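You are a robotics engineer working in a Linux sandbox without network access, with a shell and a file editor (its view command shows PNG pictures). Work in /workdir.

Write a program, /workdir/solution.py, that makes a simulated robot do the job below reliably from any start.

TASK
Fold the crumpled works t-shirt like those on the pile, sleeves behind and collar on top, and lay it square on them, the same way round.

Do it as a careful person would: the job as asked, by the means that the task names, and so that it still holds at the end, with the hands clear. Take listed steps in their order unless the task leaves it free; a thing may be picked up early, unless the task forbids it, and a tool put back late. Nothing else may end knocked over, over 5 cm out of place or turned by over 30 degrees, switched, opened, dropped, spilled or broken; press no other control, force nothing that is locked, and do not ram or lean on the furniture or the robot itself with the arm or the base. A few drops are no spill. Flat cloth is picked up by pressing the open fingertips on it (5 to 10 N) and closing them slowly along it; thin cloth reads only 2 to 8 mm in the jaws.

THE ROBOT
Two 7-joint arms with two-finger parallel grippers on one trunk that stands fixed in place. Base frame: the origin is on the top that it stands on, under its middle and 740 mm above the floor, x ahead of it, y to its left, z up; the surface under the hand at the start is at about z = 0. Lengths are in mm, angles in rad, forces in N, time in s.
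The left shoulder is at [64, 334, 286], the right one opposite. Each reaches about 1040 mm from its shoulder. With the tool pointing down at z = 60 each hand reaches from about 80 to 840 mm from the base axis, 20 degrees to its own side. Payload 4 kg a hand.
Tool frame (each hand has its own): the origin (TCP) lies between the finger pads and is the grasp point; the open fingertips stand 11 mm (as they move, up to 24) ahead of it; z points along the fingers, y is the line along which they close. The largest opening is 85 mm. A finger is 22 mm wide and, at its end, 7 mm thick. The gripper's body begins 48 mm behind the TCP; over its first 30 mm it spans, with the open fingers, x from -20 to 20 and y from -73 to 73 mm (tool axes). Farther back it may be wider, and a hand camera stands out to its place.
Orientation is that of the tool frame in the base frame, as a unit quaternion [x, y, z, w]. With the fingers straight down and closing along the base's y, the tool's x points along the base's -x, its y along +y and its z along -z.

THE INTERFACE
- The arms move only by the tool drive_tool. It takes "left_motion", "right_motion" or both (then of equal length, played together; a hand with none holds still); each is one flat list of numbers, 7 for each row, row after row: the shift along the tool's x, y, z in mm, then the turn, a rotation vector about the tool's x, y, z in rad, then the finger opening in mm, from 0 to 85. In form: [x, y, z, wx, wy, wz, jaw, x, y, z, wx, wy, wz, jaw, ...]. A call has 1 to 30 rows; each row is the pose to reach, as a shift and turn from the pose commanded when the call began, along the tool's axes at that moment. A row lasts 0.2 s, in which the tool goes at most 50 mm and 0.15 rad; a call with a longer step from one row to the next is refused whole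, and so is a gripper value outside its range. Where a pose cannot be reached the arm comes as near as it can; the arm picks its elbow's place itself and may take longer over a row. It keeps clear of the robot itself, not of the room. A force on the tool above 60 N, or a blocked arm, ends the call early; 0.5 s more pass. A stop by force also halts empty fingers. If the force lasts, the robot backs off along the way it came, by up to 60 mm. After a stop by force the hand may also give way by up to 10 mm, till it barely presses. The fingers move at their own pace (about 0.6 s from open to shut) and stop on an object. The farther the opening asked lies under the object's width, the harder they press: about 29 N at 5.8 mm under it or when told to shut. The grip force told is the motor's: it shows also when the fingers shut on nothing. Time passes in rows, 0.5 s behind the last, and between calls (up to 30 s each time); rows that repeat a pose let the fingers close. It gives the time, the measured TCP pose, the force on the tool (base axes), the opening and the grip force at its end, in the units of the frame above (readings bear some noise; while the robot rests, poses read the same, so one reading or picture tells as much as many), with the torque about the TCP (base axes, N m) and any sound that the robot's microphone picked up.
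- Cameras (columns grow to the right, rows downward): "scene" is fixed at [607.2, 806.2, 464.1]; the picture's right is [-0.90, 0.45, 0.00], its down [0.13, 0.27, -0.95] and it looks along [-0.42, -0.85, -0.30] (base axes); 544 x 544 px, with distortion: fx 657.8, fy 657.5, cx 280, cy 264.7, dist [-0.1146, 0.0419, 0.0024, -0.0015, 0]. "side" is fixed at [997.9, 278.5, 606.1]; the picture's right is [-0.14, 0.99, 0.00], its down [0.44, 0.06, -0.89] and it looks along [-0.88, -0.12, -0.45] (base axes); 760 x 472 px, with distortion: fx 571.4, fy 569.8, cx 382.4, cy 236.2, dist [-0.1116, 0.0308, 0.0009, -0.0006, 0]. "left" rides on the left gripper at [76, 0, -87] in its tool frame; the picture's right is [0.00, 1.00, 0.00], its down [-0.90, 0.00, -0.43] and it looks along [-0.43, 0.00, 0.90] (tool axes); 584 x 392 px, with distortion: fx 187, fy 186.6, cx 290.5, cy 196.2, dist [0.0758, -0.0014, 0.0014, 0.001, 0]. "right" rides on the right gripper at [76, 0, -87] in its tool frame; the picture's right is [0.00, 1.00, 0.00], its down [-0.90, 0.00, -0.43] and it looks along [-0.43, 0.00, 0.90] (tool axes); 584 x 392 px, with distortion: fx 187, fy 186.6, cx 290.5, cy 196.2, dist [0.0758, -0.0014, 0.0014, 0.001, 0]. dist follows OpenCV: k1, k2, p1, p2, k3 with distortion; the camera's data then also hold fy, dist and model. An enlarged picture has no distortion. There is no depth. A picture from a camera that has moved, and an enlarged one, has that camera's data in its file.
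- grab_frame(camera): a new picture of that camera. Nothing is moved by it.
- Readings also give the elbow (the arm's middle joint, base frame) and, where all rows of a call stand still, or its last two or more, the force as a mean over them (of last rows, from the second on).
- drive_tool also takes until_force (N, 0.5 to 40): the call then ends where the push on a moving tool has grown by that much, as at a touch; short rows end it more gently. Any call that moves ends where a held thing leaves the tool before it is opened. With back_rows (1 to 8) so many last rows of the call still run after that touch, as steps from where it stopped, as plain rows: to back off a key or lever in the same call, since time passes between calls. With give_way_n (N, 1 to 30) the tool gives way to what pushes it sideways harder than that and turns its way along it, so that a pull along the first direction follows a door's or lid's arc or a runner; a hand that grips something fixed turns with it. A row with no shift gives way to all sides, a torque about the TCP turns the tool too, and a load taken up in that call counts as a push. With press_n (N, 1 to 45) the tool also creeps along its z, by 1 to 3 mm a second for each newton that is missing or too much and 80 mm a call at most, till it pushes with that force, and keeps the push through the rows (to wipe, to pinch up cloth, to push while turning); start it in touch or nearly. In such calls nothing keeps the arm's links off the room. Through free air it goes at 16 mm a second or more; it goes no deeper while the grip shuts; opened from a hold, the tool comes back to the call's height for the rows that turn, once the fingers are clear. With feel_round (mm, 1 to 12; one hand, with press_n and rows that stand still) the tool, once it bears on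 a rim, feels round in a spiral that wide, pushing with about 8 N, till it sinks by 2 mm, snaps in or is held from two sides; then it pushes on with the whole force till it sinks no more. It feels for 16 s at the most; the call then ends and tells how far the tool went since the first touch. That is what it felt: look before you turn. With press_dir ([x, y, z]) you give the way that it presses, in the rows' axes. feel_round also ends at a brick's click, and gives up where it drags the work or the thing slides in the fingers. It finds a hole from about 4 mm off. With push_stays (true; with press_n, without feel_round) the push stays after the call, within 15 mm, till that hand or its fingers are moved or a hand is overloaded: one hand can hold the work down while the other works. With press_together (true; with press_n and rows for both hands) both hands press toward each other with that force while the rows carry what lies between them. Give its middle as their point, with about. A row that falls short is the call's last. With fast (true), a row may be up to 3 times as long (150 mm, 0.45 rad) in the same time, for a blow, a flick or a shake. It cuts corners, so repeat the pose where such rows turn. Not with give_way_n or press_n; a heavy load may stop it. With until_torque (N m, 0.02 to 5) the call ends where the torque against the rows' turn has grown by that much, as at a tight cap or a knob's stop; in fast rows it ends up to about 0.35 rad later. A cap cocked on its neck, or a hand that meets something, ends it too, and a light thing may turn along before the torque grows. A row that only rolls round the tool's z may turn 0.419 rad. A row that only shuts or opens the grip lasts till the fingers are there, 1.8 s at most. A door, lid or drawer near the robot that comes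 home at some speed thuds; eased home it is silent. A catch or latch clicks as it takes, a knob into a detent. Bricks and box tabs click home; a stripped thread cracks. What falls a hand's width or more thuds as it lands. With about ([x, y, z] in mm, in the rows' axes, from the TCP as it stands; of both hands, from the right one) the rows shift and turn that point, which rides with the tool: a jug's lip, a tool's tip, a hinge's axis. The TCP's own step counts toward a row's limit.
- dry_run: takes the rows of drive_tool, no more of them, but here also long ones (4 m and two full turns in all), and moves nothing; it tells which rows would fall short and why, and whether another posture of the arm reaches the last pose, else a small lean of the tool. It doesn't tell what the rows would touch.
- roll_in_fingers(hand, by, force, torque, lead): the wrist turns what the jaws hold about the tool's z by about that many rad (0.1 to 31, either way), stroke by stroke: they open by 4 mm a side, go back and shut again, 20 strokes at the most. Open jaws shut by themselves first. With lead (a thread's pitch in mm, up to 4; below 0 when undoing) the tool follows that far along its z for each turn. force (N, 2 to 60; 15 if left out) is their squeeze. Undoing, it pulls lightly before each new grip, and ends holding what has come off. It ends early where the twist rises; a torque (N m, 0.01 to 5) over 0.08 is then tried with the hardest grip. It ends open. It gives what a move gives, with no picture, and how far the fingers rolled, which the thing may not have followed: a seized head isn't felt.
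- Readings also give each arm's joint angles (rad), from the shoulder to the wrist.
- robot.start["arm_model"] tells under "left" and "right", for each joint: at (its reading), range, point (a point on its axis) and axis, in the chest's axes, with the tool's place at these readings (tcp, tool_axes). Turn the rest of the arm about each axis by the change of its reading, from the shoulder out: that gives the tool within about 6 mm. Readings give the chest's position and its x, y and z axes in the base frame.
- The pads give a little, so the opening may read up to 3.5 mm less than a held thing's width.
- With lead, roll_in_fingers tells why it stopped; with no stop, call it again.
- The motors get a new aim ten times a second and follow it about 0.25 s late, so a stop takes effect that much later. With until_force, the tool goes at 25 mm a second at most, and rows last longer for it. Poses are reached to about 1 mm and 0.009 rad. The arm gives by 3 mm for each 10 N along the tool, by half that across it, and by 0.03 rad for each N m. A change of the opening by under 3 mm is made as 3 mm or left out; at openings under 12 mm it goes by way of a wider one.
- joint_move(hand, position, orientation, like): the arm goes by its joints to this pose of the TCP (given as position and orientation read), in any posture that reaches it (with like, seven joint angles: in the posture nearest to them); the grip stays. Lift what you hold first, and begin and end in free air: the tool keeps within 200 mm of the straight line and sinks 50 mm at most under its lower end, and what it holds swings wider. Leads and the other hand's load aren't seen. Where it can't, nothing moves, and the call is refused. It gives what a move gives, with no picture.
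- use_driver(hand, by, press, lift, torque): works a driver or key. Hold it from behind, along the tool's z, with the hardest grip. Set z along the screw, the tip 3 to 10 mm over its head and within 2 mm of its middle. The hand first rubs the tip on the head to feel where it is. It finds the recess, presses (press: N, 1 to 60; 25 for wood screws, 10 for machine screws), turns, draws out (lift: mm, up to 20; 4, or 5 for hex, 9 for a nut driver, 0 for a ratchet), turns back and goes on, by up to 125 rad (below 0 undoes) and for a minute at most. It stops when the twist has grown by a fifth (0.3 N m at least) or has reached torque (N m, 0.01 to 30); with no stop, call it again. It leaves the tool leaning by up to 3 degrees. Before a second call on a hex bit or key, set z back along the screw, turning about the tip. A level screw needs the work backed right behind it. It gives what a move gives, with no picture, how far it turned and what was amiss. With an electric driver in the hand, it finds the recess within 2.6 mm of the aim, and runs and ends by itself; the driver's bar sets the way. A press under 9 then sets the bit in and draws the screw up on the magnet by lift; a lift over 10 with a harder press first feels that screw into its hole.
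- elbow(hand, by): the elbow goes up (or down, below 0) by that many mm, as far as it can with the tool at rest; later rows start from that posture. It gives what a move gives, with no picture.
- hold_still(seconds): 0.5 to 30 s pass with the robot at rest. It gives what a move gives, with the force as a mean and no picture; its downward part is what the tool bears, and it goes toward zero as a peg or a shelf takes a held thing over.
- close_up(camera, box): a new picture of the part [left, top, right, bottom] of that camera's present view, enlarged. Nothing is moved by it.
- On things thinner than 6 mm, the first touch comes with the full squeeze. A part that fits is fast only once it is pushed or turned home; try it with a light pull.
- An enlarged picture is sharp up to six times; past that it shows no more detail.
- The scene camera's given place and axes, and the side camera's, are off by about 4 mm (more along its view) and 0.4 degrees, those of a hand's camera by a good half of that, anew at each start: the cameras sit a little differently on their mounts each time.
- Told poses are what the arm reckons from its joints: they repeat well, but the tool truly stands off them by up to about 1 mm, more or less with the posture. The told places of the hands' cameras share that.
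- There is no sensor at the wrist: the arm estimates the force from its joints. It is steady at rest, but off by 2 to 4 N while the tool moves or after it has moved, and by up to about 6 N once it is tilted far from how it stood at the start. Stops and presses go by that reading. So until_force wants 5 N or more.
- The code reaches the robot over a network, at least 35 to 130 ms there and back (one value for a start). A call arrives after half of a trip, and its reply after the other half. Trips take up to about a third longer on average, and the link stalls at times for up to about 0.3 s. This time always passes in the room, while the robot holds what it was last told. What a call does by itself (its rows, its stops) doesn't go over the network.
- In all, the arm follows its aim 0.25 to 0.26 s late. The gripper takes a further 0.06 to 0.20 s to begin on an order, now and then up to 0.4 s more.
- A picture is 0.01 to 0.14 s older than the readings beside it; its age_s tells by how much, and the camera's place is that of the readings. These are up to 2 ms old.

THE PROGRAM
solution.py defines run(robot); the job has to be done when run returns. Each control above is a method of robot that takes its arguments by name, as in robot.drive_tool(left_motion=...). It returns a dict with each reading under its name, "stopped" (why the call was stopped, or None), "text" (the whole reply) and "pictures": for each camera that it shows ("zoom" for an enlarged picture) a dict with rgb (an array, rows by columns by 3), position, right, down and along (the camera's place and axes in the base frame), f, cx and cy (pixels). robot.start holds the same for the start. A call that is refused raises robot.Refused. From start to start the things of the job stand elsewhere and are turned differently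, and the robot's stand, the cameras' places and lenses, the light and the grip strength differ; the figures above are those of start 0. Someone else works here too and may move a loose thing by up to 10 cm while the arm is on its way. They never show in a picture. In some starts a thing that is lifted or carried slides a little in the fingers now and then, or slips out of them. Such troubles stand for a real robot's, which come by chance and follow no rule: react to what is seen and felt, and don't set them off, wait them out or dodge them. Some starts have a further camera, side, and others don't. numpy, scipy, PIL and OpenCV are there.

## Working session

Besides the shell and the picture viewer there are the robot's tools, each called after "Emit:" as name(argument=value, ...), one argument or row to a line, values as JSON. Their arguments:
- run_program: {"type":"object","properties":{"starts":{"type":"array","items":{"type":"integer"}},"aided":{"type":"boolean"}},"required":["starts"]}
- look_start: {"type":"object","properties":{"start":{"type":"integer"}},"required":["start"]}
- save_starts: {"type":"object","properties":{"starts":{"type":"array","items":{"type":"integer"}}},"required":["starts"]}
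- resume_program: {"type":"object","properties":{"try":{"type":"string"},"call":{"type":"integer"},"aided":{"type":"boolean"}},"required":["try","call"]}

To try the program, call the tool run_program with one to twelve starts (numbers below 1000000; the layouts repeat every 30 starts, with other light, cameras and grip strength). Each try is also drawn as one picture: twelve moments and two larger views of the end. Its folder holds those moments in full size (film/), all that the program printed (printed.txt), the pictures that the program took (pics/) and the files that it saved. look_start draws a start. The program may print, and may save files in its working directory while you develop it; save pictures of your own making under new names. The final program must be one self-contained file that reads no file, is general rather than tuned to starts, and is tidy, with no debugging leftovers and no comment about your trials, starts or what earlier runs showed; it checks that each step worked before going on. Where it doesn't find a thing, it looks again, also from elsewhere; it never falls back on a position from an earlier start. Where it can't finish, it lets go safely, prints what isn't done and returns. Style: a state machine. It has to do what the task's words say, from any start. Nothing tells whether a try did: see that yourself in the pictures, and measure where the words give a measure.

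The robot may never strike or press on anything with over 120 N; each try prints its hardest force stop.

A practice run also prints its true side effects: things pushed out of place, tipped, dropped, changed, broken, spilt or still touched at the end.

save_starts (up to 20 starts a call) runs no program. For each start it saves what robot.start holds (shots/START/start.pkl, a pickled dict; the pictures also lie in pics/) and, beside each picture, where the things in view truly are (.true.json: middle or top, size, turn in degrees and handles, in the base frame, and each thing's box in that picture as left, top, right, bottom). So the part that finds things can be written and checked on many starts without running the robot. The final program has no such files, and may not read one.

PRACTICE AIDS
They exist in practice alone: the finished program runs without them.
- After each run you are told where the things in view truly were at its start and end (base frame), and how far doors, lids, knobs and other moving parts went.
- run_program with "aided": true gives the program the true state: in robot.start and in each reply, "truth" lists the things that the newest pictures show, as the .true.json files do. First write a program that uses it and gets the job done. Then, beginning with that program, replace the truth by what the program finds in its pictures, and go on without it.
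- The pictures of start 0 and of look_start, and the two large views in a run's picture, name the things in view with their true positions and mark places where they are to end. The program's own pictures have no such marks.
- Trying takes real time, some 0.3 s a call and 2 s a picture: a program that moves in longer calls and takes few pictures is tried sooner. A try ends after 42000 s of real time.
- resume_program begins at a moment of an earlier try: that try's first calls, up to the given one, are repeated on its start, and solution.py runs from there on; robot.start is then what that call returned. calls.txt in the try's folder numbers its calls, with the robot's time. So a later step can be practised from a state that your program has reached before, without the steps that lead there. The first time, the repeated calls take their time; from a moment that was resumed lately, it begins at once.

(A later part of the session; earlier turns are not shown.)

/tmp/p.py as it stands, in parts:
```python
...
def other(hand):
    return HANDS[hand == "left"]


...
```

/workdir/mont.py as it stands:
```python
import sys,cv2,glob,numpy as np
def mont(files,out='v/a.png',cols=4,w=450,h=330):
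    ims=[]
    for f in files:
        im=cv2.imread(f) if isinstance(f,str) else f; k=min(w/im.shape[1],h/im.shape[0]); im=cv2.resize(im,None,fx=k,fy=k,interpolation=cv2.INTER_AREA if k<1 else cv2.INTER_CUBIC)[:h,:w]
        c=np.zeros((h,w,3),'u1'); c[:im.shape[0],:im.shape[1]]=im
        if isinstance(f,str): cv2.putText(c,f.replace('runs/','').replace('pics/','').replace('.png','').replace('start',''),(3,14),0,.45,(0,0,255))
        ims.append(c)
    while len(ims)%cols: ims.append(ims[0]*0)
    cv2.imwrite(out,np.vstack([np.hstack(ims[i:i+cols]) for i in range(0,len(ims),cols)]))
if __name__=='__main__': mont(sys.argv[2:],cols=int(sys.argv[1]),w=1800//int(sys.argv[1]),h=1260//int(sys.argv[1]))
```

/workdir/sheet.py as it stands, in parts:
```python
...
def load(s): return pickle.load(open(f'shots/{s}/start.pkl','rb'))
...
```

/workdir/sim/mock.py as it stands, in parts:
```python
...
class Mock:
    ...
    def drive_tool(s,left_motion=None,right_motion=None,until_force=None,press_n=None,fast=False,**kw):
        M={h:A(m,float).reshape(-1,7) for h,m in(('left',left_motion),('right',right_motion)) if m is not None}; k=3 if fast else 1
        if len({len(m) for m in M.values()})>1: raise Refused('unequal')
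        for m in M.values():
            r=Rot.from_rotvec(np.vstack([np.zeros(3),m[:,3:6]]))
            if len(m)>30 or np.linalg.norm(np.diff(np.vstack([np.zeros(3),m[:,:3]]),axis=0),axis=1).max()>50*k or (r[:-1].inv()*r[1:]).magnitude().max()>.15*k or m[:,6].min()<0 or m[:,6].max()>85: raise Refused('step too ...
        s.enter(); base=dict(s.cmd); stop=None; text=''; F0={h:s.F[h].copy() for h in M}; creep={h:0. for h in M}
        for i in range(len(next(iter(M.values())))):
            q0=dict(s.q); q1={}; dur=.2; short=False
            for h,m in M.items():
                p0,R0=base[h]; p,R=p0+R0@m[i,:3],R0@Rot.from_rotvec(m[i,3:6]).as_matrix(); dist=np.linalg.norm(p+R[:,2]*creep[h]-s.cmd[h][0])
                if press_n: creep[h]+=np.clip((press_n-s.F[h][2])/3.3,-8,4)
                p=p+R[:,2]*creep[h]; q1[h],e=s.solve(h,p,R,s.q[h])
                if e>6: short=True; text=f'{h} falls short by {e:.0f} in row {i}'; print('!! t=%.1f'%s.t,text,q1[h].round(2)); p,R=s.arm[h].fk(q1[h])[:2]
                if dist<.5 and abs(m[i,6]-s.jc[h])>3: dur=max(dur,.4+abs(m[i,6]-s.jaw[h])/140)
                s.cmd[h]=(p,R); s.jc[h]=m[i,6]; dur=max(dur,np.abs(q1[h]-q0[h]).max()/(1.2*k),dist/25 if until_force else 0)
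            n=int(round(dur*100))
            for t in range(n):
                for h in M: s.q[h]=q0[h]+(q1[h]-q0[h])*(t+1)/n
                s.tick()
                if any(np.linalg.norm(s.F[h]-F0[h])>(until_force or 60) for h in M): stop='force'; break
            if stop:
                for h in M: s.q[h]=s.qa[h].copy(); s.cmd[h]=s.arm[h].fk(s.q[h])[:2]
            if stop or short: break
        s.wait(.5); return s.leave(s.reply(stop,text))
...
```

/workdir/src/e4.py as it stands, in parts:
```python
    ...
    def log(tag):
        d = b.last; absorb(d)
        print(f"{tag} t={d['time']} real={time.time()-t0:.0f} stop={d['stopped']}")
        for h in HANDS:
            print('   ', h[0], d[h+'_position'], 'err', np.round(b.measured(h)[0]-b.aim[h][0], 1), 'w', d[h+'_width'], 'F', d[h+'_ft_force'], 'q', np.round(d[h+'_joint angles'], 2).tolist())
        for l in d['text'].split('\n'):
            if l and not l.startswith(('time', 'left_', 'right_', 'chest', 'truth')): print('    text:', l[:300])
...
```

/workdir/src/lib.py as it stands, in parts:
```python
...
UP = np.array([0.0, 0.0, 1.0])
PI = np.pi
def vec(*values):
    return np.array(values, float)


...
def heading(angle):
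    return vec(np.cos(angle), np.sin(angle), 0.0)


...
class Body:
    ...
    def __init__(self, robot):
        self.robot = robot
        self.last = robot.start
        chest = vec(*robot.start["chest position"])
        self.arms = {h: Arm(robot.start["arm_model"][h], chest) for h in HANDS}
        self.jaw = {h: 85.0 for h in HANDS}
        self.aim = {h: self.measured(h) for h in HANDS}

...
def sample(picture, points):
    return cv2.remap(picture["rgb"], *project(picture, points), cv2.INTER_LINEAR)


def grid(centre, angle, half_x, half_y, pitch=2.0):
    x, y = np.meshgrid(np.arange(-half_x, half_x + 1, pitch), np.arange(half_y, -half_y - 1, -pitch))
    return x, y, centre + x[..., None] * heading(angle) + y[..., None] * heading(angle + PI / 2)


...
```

View /workdir/v/a.png

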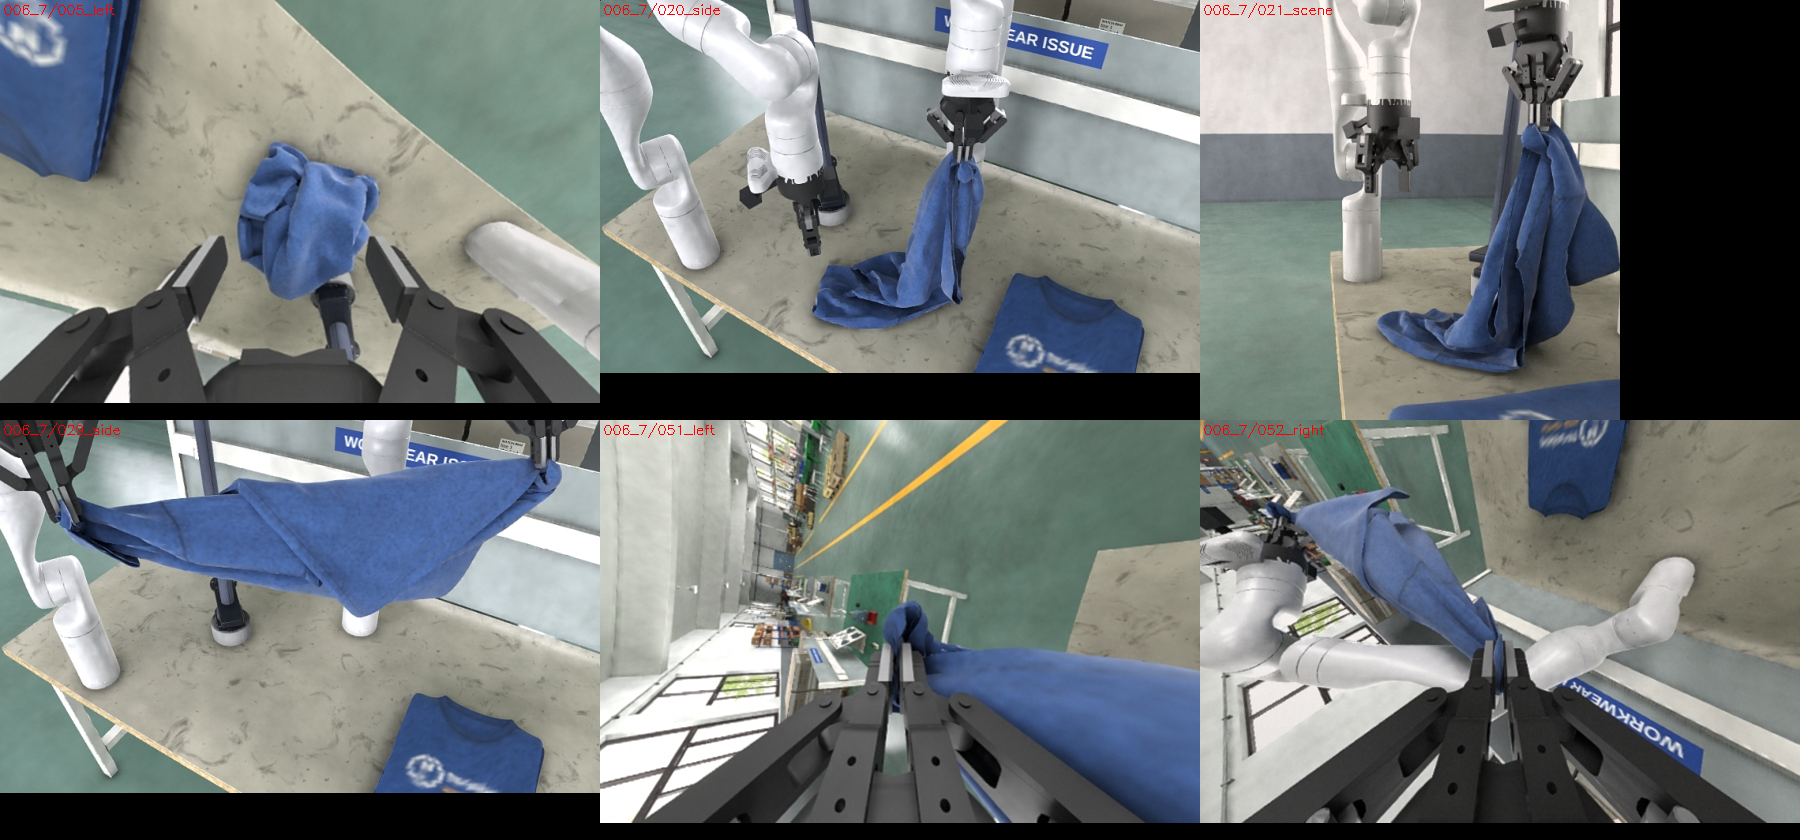

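```bash
cd /workdir; ls runs/006_start15/pics/*.png | sed 's/.*\///; s/.png//' | tr '\n' ' '; echo; ls runs/006_start24/pics/*.png | sed 's/.*\///; s/.png//' | tr '\n' ' '; for s in 15 24; do echo; grep -E -v '^    [lr] |text:|^(down|press|open|over|rise|let)' runs/006_start$s/log.txt | sed 's/\.0\b//g; s/, /,/g; s/ stop=None//' | cut -c1-120 | head -48; done
```

```text
000_left 000_right 000_scene 000_side 005_right 012_left 013_right 014_side 015_scene 019_left 020_side 021_scene 026_left 029_side 030_scene 031_right 032_left 038_left 039_side 040_scene 045_left 048_side 049_scene 050_left 051_right 057_left 058_right 059_side 060_scene 061_zoom 068_left 069_right 071_side 072_scene 073_left 074_right 081_left 082_right 083_side 084_scene 085_zoom 092_left 093_right 096_side 097_scene 098_left 099_right 101_side 102_scene 105_left 106_right 107_side 108_scene 109_zoom 
000_left 000_right 000_scene 000_side 005_right 012_left 013_right 014_side 015_scene 019_left 020_side 021_scene 026_left 028_side 029_scene 030_right 031_left 037_left 038_side 039_scene 044_left 047_side 048_scene 049_left 050_right 056_left 057_right 058_side 059_scene 060_zoom 067_left 068_right 070_side 071_scene 072_left 073_right 080_left 081_right 082_side 083_scene 084_zoom 090_left 091_right 094_side 095_scene 096_left 097_right 099_side 100_scene 103_left 104_right 106_side 107_scene 108_zoom 
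VAR 5 right along False wide 40
park t=5.6 real=14
above t=13 real=32
    T [[170,18,55],[218,-59,1],[175,-6,1],[302,59,1]] [220,27,4] 0.13 133 pile [530,356,29] 46
    pinch right [291.  55.   2.] 0.31 lean 0
shut t=19.5 real=363
hang t=25.1 real=650
    T [[321,206,392],[259,204,179],[310,109,299],[315,182,944]] [375,198,641] 0.09 953 pile [530,356,29] 46
diag 765 span 645 low 1
lay t=29.4 real=870
hover t=33.4 real=1042
    T [[265,-14,16],[252,181,2],[279,-6,1],[321,-104,486]] [345,-110,127] 0.22 500 pile [530,356,29] 46
    seen tip [288. 210.   8.] true [252. 181.   2.]
    pinch left [288. 185.   2.] 1.57 lean -0.08
shut t=40.2 real=1400
    T [[266,-14,16],[277,180,1],[279,-6,1],[321,-103,486]] [346,-108,127] 0.21 500 pile [530,356,29] 46
diag t=45.4 real=1676
    T [[394,117,291],[433,369,566],[443,210,175],[439,-302,601]] [441,-131,284] 0.16 616 pile [530,356,29] 46
drop 445
lay2 t=49.6 real=1895
hover t=55.5 real=2192
    T [[226,22,1],[212,279,1],[365,125,1],[191,-328,195]] [300,-217,-15] 0.4 217 pile [530,356,29] 46
    seen tip [381.  58.   8.] true [365. 125.   1.]
    pinch left [356.  58.   2.] 0 lean 0
shut t=66.4 real=2844
    T [[226,22,2],[212,279,1],[368,98,1],[191,-328,195]] [315,-204,-13] 0.4 217 pile [530,356,29] 46
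T t=72.4 real=3177
    T [[335,278,197],[625,594,168],[760,613,656],[282,180,674]] [569,417,597] 0.15 704 pile [530,356,29] 46
drop 517.5
rough t=78 real=3565
look1 t=86.7 real=3689
    T [[305,318,3],[558,629,2],[753,581,22],[314,156,7]] [624,341,49] 0.43 64 pile [530,356,29] 46
    shoulder left 245 64
    shoulder right -165 162
    pinch left [672. 560.   5.] 0.79 lean 0
    pinch right [313. 340.   5.] 0.79 lean 0
shut t=102.5 real=4366
    T [[293,327,9],[544,632,2],[745,624,24],[307,161,8]] [614,352,49] 0.41 63 pile [529,358,29] 46
hang2 t=107.2 real=4625
    T [[321,339,774],[382,461,454],[667,684,759],[449,408,317]] [647,618,568] 0.14 828 pile [529,358,29] 46
drop 186
half t=116.2 real=5005
look2 t=121.3 real=5082
    T [[312,332,3],[660,206,8],[682,658,4],[702,180,-120]] [780,481,2] 0.35 96 pile [529,358,29] 46
    ends 80 -174 150
    pinch left [403. 405.  43.] -0.79 lean 0
    pinch right [589. 219.  43.] -0.79 lean 0.15
shut t=138.3 real=5397

VAR 7 right along True wide 40
park t=5.6 real=14
above t=14.6 real=39
    T [[184,71,55],[168,-18,1],[171,50,1],[309,12,1]] [227,44,4] 0.13 133 pile [530,356,29] 46
    pinch right [298.  17.   2.] -0.42 lean 0
shut t=20.4 real=310
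hang t=26.4 real=685
    T [[245,117,391],[346,292,164],[307,98,295],[310,170,944]] [391,186,646] 0.1 951 pile [530,356,29] 46
diag 780 span 649 low 1
lay t=30.2 real=862
hover t=33.4 real=988
    T [[261,-143,2],[289,199,2],[348,-82,2],[318,-106,512]] [362,-114,234] 0.17 516 pile [530,356,29] 46
    seen tip [319. 239.   8.] true [289. 199.   2.]
    pinch left [314. 223.   2.] 0 lean -0.07
shut t=44.5 real=1555
    T [[261,-141,2],[288,222,1],[349,-83,2],[318,-106,512]] [361,-122,233] 0.17 516 pile [530,356,29] 46
diag t=48.6 real=1766
    T [[382,94,270],[431,412,572],[411,170,213],[429,-315,612]] [421,-167,354] 0.16 624 pile [530,356,29] 46
drop 407
lay2 t=52.9 real=1988
hover t=58.8 real=2255
    T [[301,57,2],[212,324,2],[423,174,1],[222,-300,167]] [361,-163,-39] 0.45 183 pile [530,356,29] 46
    seen tip [451.  31.   8.] true [423. 174.   1.]
    pinch left [408. 174.   2.] -1.57 lean 0
shut t=69.7 real=2883
    T [[313,55,2],[214,325,2],[408,171,7],[221,-300,167]] [362,-162,-41] 0.44 183 pile [530,356,29] 46
T t=76.9 real=3350
    T [[390,294,212],[698,602,231],[731,640,692],[277,186,699]] [545,406,567] 0.11 724 pile [530,356,29] 46
drop 478.5
rough t=82.5 real=3741
look1 t=88.9 real=3873
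    T [[352,329,35],[629,614,2],[826,580,9],[355,163,23]] [672,280,54] 0.41 69 pile [530,356,29] 46
    shoulder left 245 122
    shoulder right -165 134
    pinch left [631. 601.   5.] 0.79 lean 0
    pinch right [333. 320.   5.] 0.79 lean 0
shut t=104.3 real=4415
    T [[349,336,19],[633,606,10],[814,581,9],[347,161,23]] [663,281,57] 0.4 70 pile [529,358,29] 45
hang2 t=108.9 real=4613
    T [[352,344,814],[633,622,794],[647,650,292],[325,357,339]] [483,441,199] 0.09 821 pile [529,358,29] 45
drop -4
half t=116 real=4862 stop=stopped in row 30 (left hand): the arm was blocked; the commanded pose is now the measured one
half again t=116.7 real=4888 stop=stopped in row 1 (left hand): the arm was blocked; the commanded pose is now the measu
look2 t=122.6 real=4960
    T [[745,73,-681],[922,290,-729],[795,62,-739],[799,177,-685]] [768,202,-707] 0.17 -649 pile [529,358,29] 45
    ends 59.396969619670024 -180 140
    pinch left [395. 384.  43.] -0.79 lean 0
    pinch right [579. 200.  43.] -0.79 lean 0.08
```

```bash
cd /workdir; python3 mont.py 4 runs/006_start15/pics/{019_left,020_side,029_side,038_left,048_side,061_zoom}.png runs/006_start24/pics/{019_left,020_side,028_side,029_scene,037_left,038_side,047_side,048_scene,060_zoom,070_side}.png
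```

```text
(no output)
```

View /workdir/v/a.png

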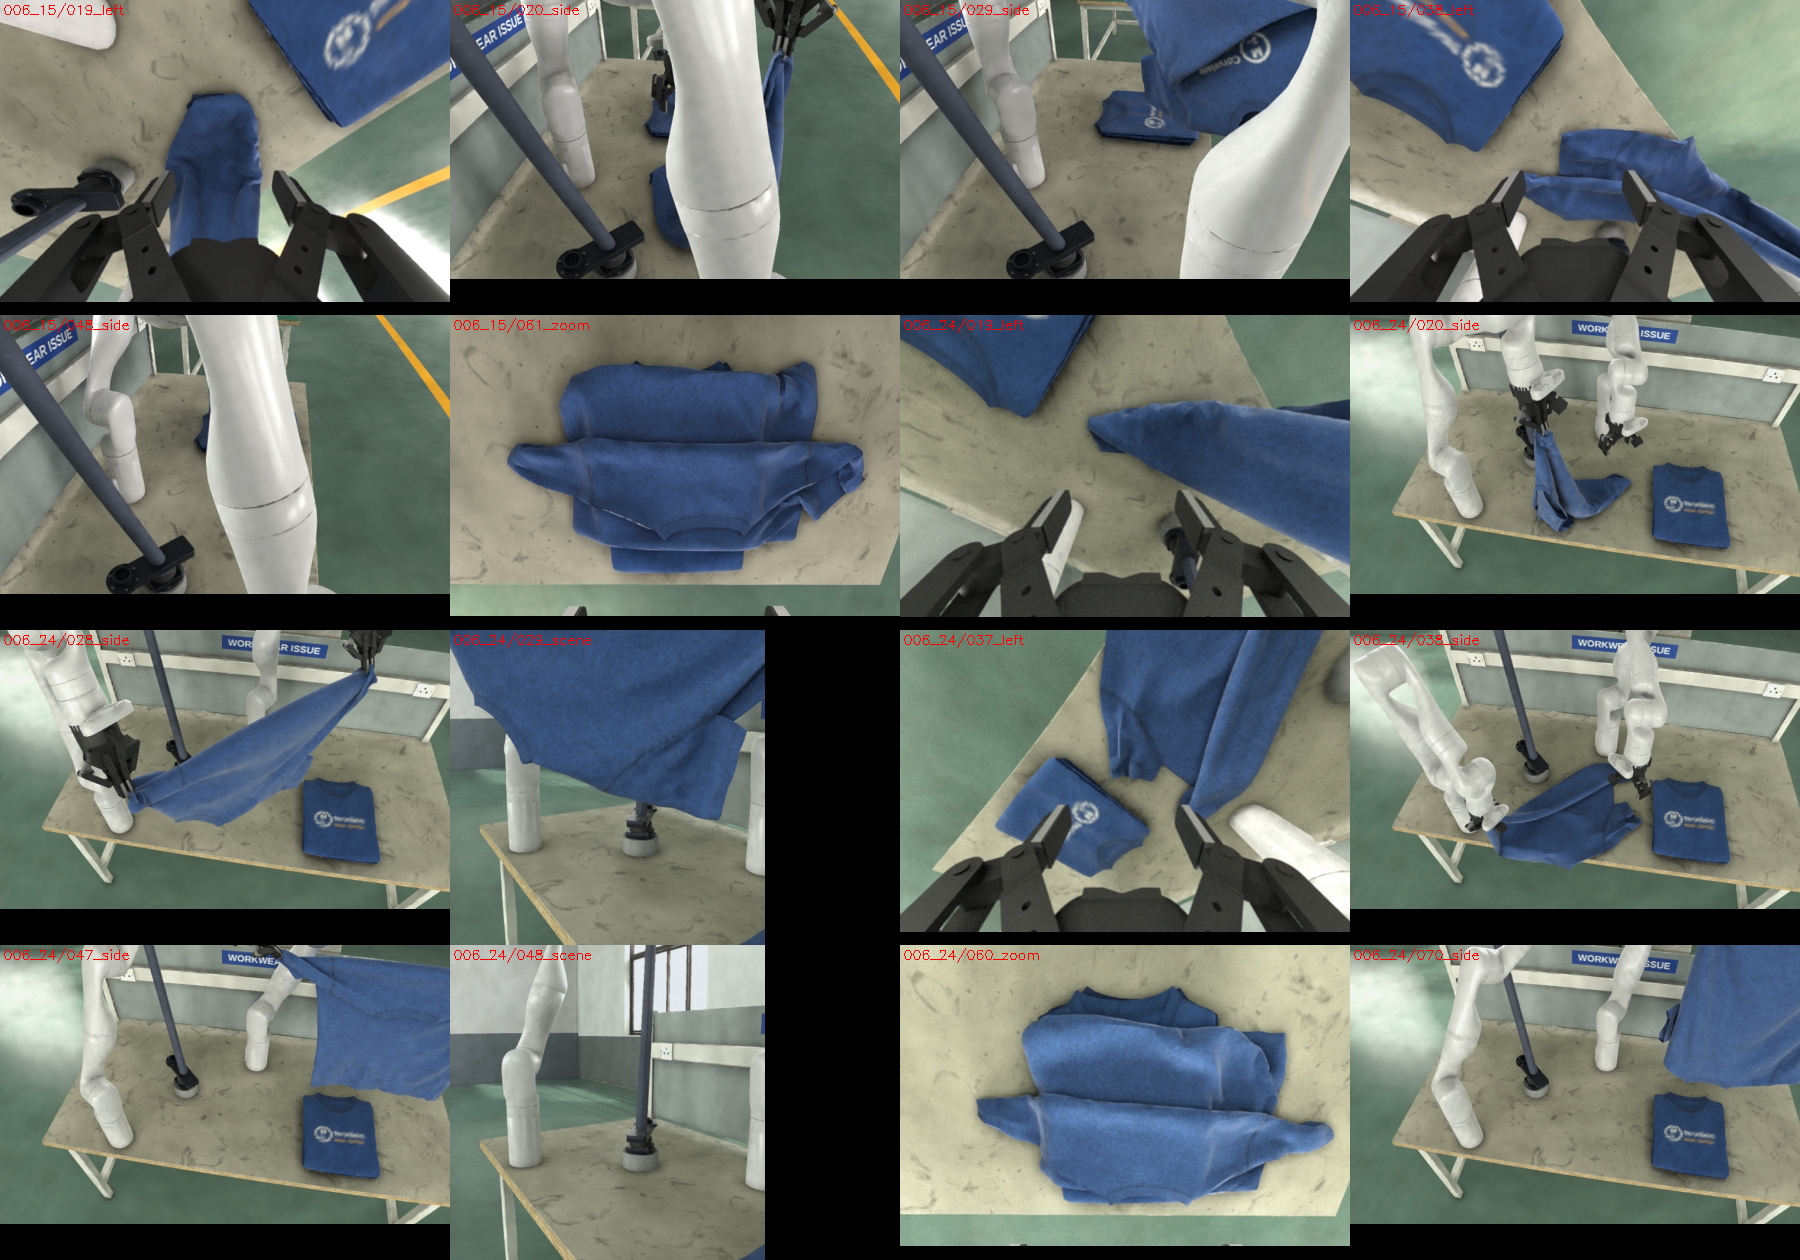

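```bash
cd /workdir; cat > pk.py <<'E'
import json,cv2,numpy as np,sys
sys.path.insert(0,'/workdir/src')
from lib import *
def pic(f):
    f=f.replace('.png',''); p=json.load(open(f+'.json')); p['rgb']=cv2.imread(f+'.png')[...,::-1].copy()
    for k in('position','right','down','along'): p[k]=np.array(p[k],float)
    return p
def ticks(im,hx,hy,pitch):
    im=np.ascontiguousarray(im[...,::-1])
    for x in range(-1000,1001,100):
        if abs(x)<=hx: cv2.putText(im,str(x),(int((x+hx)/pitch)-12,10),0,.35,(0,0,255))
        if abs(x)<=hy: cv2.putText(im,str(x),(0,int((hy-x)/pitch)+4),0,.35,(0,0,255))
        for y in range(-1000,1001,100): cv2.drawMarker(im,(int((x+hx)/pitch),int((hy-y)/pitch)),(0,0,255),0,5)
    return im
def top(f,c,a,hx,hy,pitch=1.):
    return ticks(sample(pic(f),grid(np.array(c,float),a,hx,hy,pitch)[2]),hx,hy,pitch)
def wall(f,c,a,hx,hy,pitch=1.):
    x,y,_=grid(vec(0,0,0),0,hx,hy,pitch); return ticks(sample(pic(f),np.array(c,float)+x[...,None]*heading(a)+y[...,None]*UP),hx,hy,pitch)
E
python3 - <<'E'
from pk import *
a=top('runs/006_start15/pics/061_zoom',(530,356,30),PI/4,420,260); b=top('runs/006_start24/pics/060_zoom',(530,356,30),PI/4,420,260)
c=wall('runs/006_start24/pics/029_scene',(420,50,400),PI/2,420,260); d=wall('runs/006_start24/pics/047_side',(510,405,450),PI/4,420,260)
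cv2.imwrite('v/a.png',np.vstack([np.hstack([a,b]),np.hstack([c,d])]))
E
```

```text
(no output)
```

View /workdir/v/a.png

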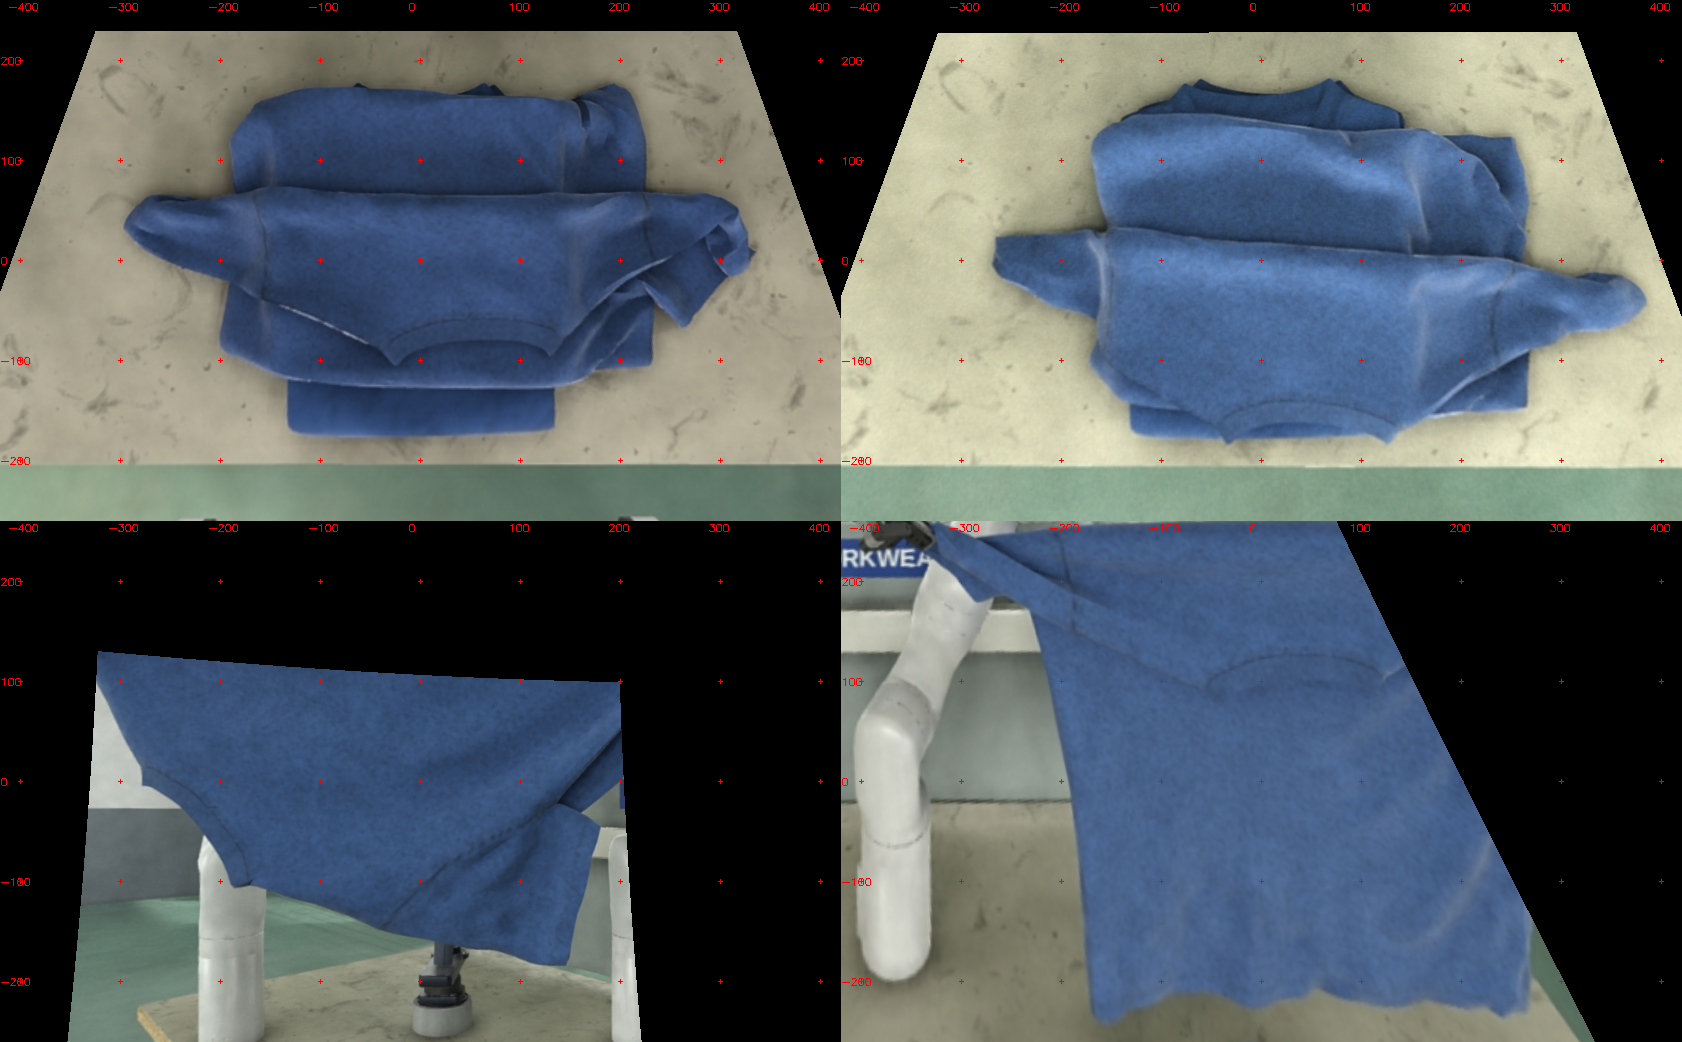

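```bash
cd /workdir
python3 - <<'E'
from pk import *
import re,ast,glob
from mont import mont
ims=[]
for s in [7,8,11,12,13,15,18,24,27,9,23,26]:
    L=open(f'runs/006_start{s}/log.txt').read().split('\n'); first=L[0].split()[2]; sec=other(first)
    i=[k for k,l in enumerate(L) if l.startswith('hover')][0]; Tl=[l for l in L[i:] if l.startswith('    T')][0]; oc=np.array(ast.literal_eval(Tl[6:Tl.index(']]')+2]))
    g=[l for l in L[i:] if 'pinch' in l][0]; g=np.array(re.findall(r'-?\d+\.',g)[:3],float)
    f=sorted(glob.glob(f'runs/006_start{s}/pics/*_{sec}.png'))[2]; c=vec(300,50,8)
    im=top(f,c,-PI/2,330,220,1.5); P=lambda p:(int((-(p[1]-c[1])+330)/1.5),int((220-(p[0]-c[0]))/1.5))
    for k,p in enumerate(oc):
        if p[2]<60: cv2.putText(im,str(k),P(p),0,.45,(0,255,255)); cv2.circle(im,P(p),2,(0,255,255))
    cv2.circle(im,P(g),5,(0,255,0)); cv2.putText(im,L[0][4:]+f' s{s}',(30,285),0,.45,(0,0,255)); ims.append(im)
mont(ims,cols=4,w=441,h=294)
E
```

```text
(no output)
```

View /workdir/v/a.png

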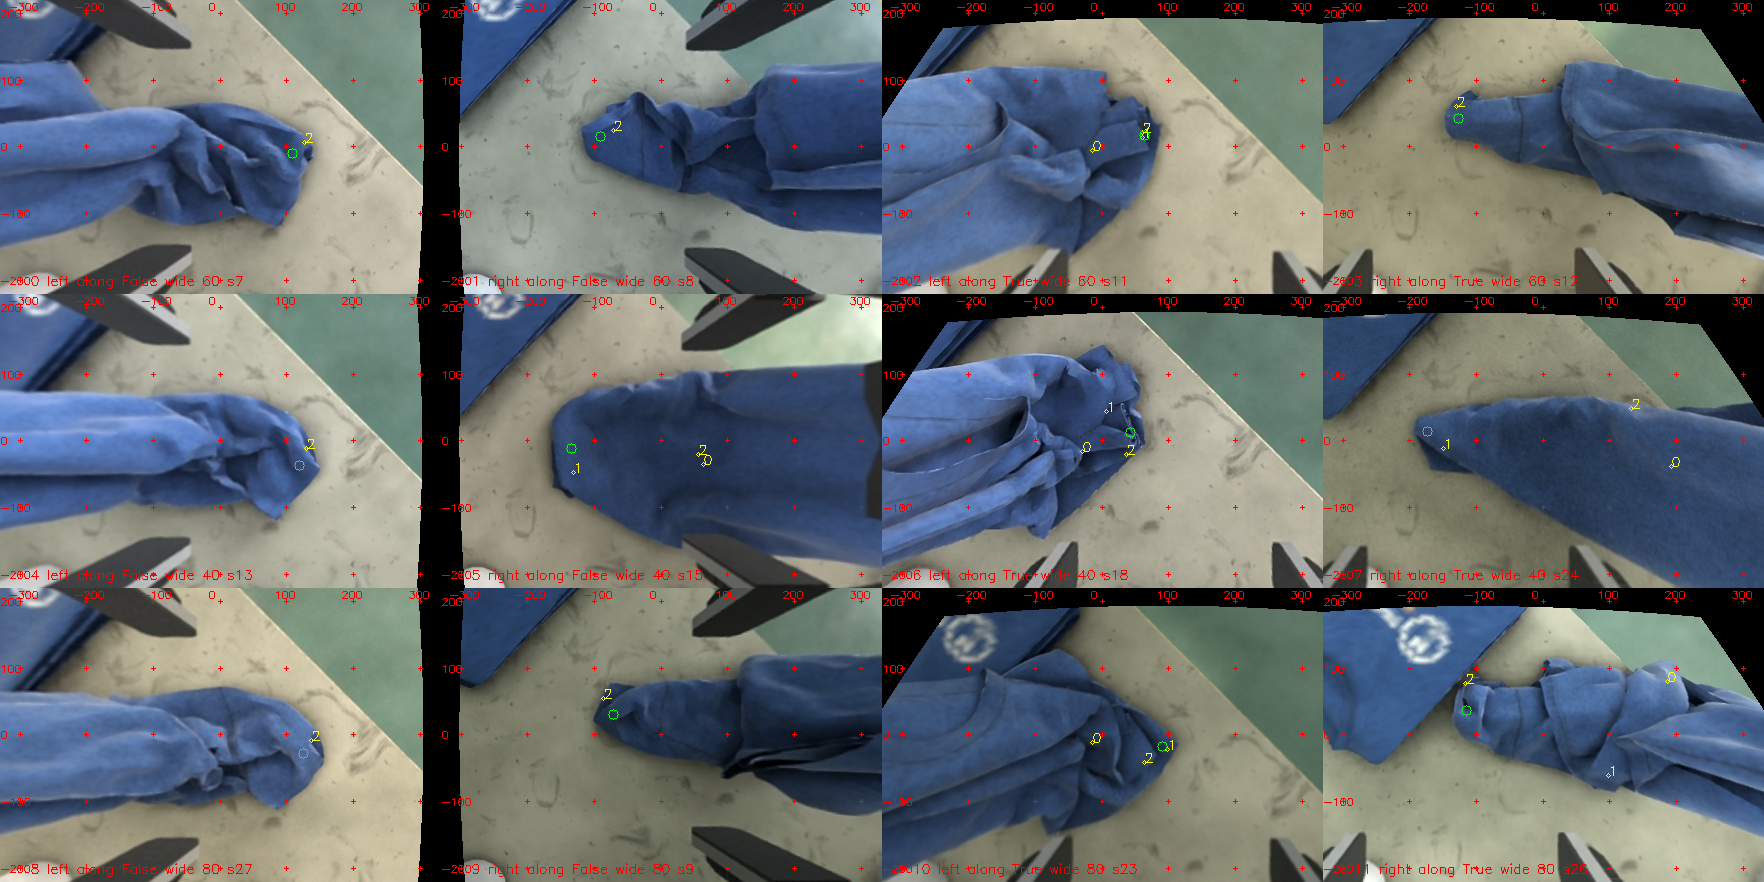

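```bash
cd /workdir; ls; ls src sim runs
```

```text
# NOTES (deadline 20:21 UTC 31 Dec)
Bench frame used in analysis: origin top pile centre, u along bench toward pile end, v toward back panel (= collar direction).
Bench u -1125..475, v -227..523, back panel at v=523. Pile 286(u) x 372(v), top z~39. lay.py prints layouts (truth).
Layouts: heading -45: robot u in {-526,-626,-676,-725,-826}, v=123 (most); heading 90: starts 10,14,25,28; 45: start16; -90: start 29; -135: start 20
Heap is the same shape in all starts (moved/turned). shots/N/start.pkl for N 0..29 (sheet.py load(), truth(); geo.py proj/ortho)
Sim is VERY slow: ~40-80 s real per sim s while cloth moves (2 s per sim s when it sleeps). run_program blocks. grab_frame reply has no readings.
drive_tool keeps posture (elbow may drift to the mast and rows fall short) -> use joint_move(like=) for posture.
Fold idea: get shoulders -> drape in half (face up, lower half under) -> pinch both ends of side fold line x=143 -> lift -> drape on pile (far flap under).
__pycache__
geo.py
lay.py
mont.py
pics
pk.py
runs
sheet.py
shots
sim
solution.py
src
start0
v
runs:
002_start1
004_start0
005_start0
005_start1
005_start10
005_start16
005_start17
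005_start20
005_start22
005_start25
005_start26
005_start29
005_start3
005_start7
006_start11
006_start12
006_start13
006_start15
006_start18
006_start23
006_start24
006_start26
006_start27
006_start7
006_start8
006_start9

sim:
cloth.py
heap_0_1215134_27.npy
jit.py
mock.py

src:
base0.py
e1.py
e2.py
e3.py
e4.py
lib.py
```

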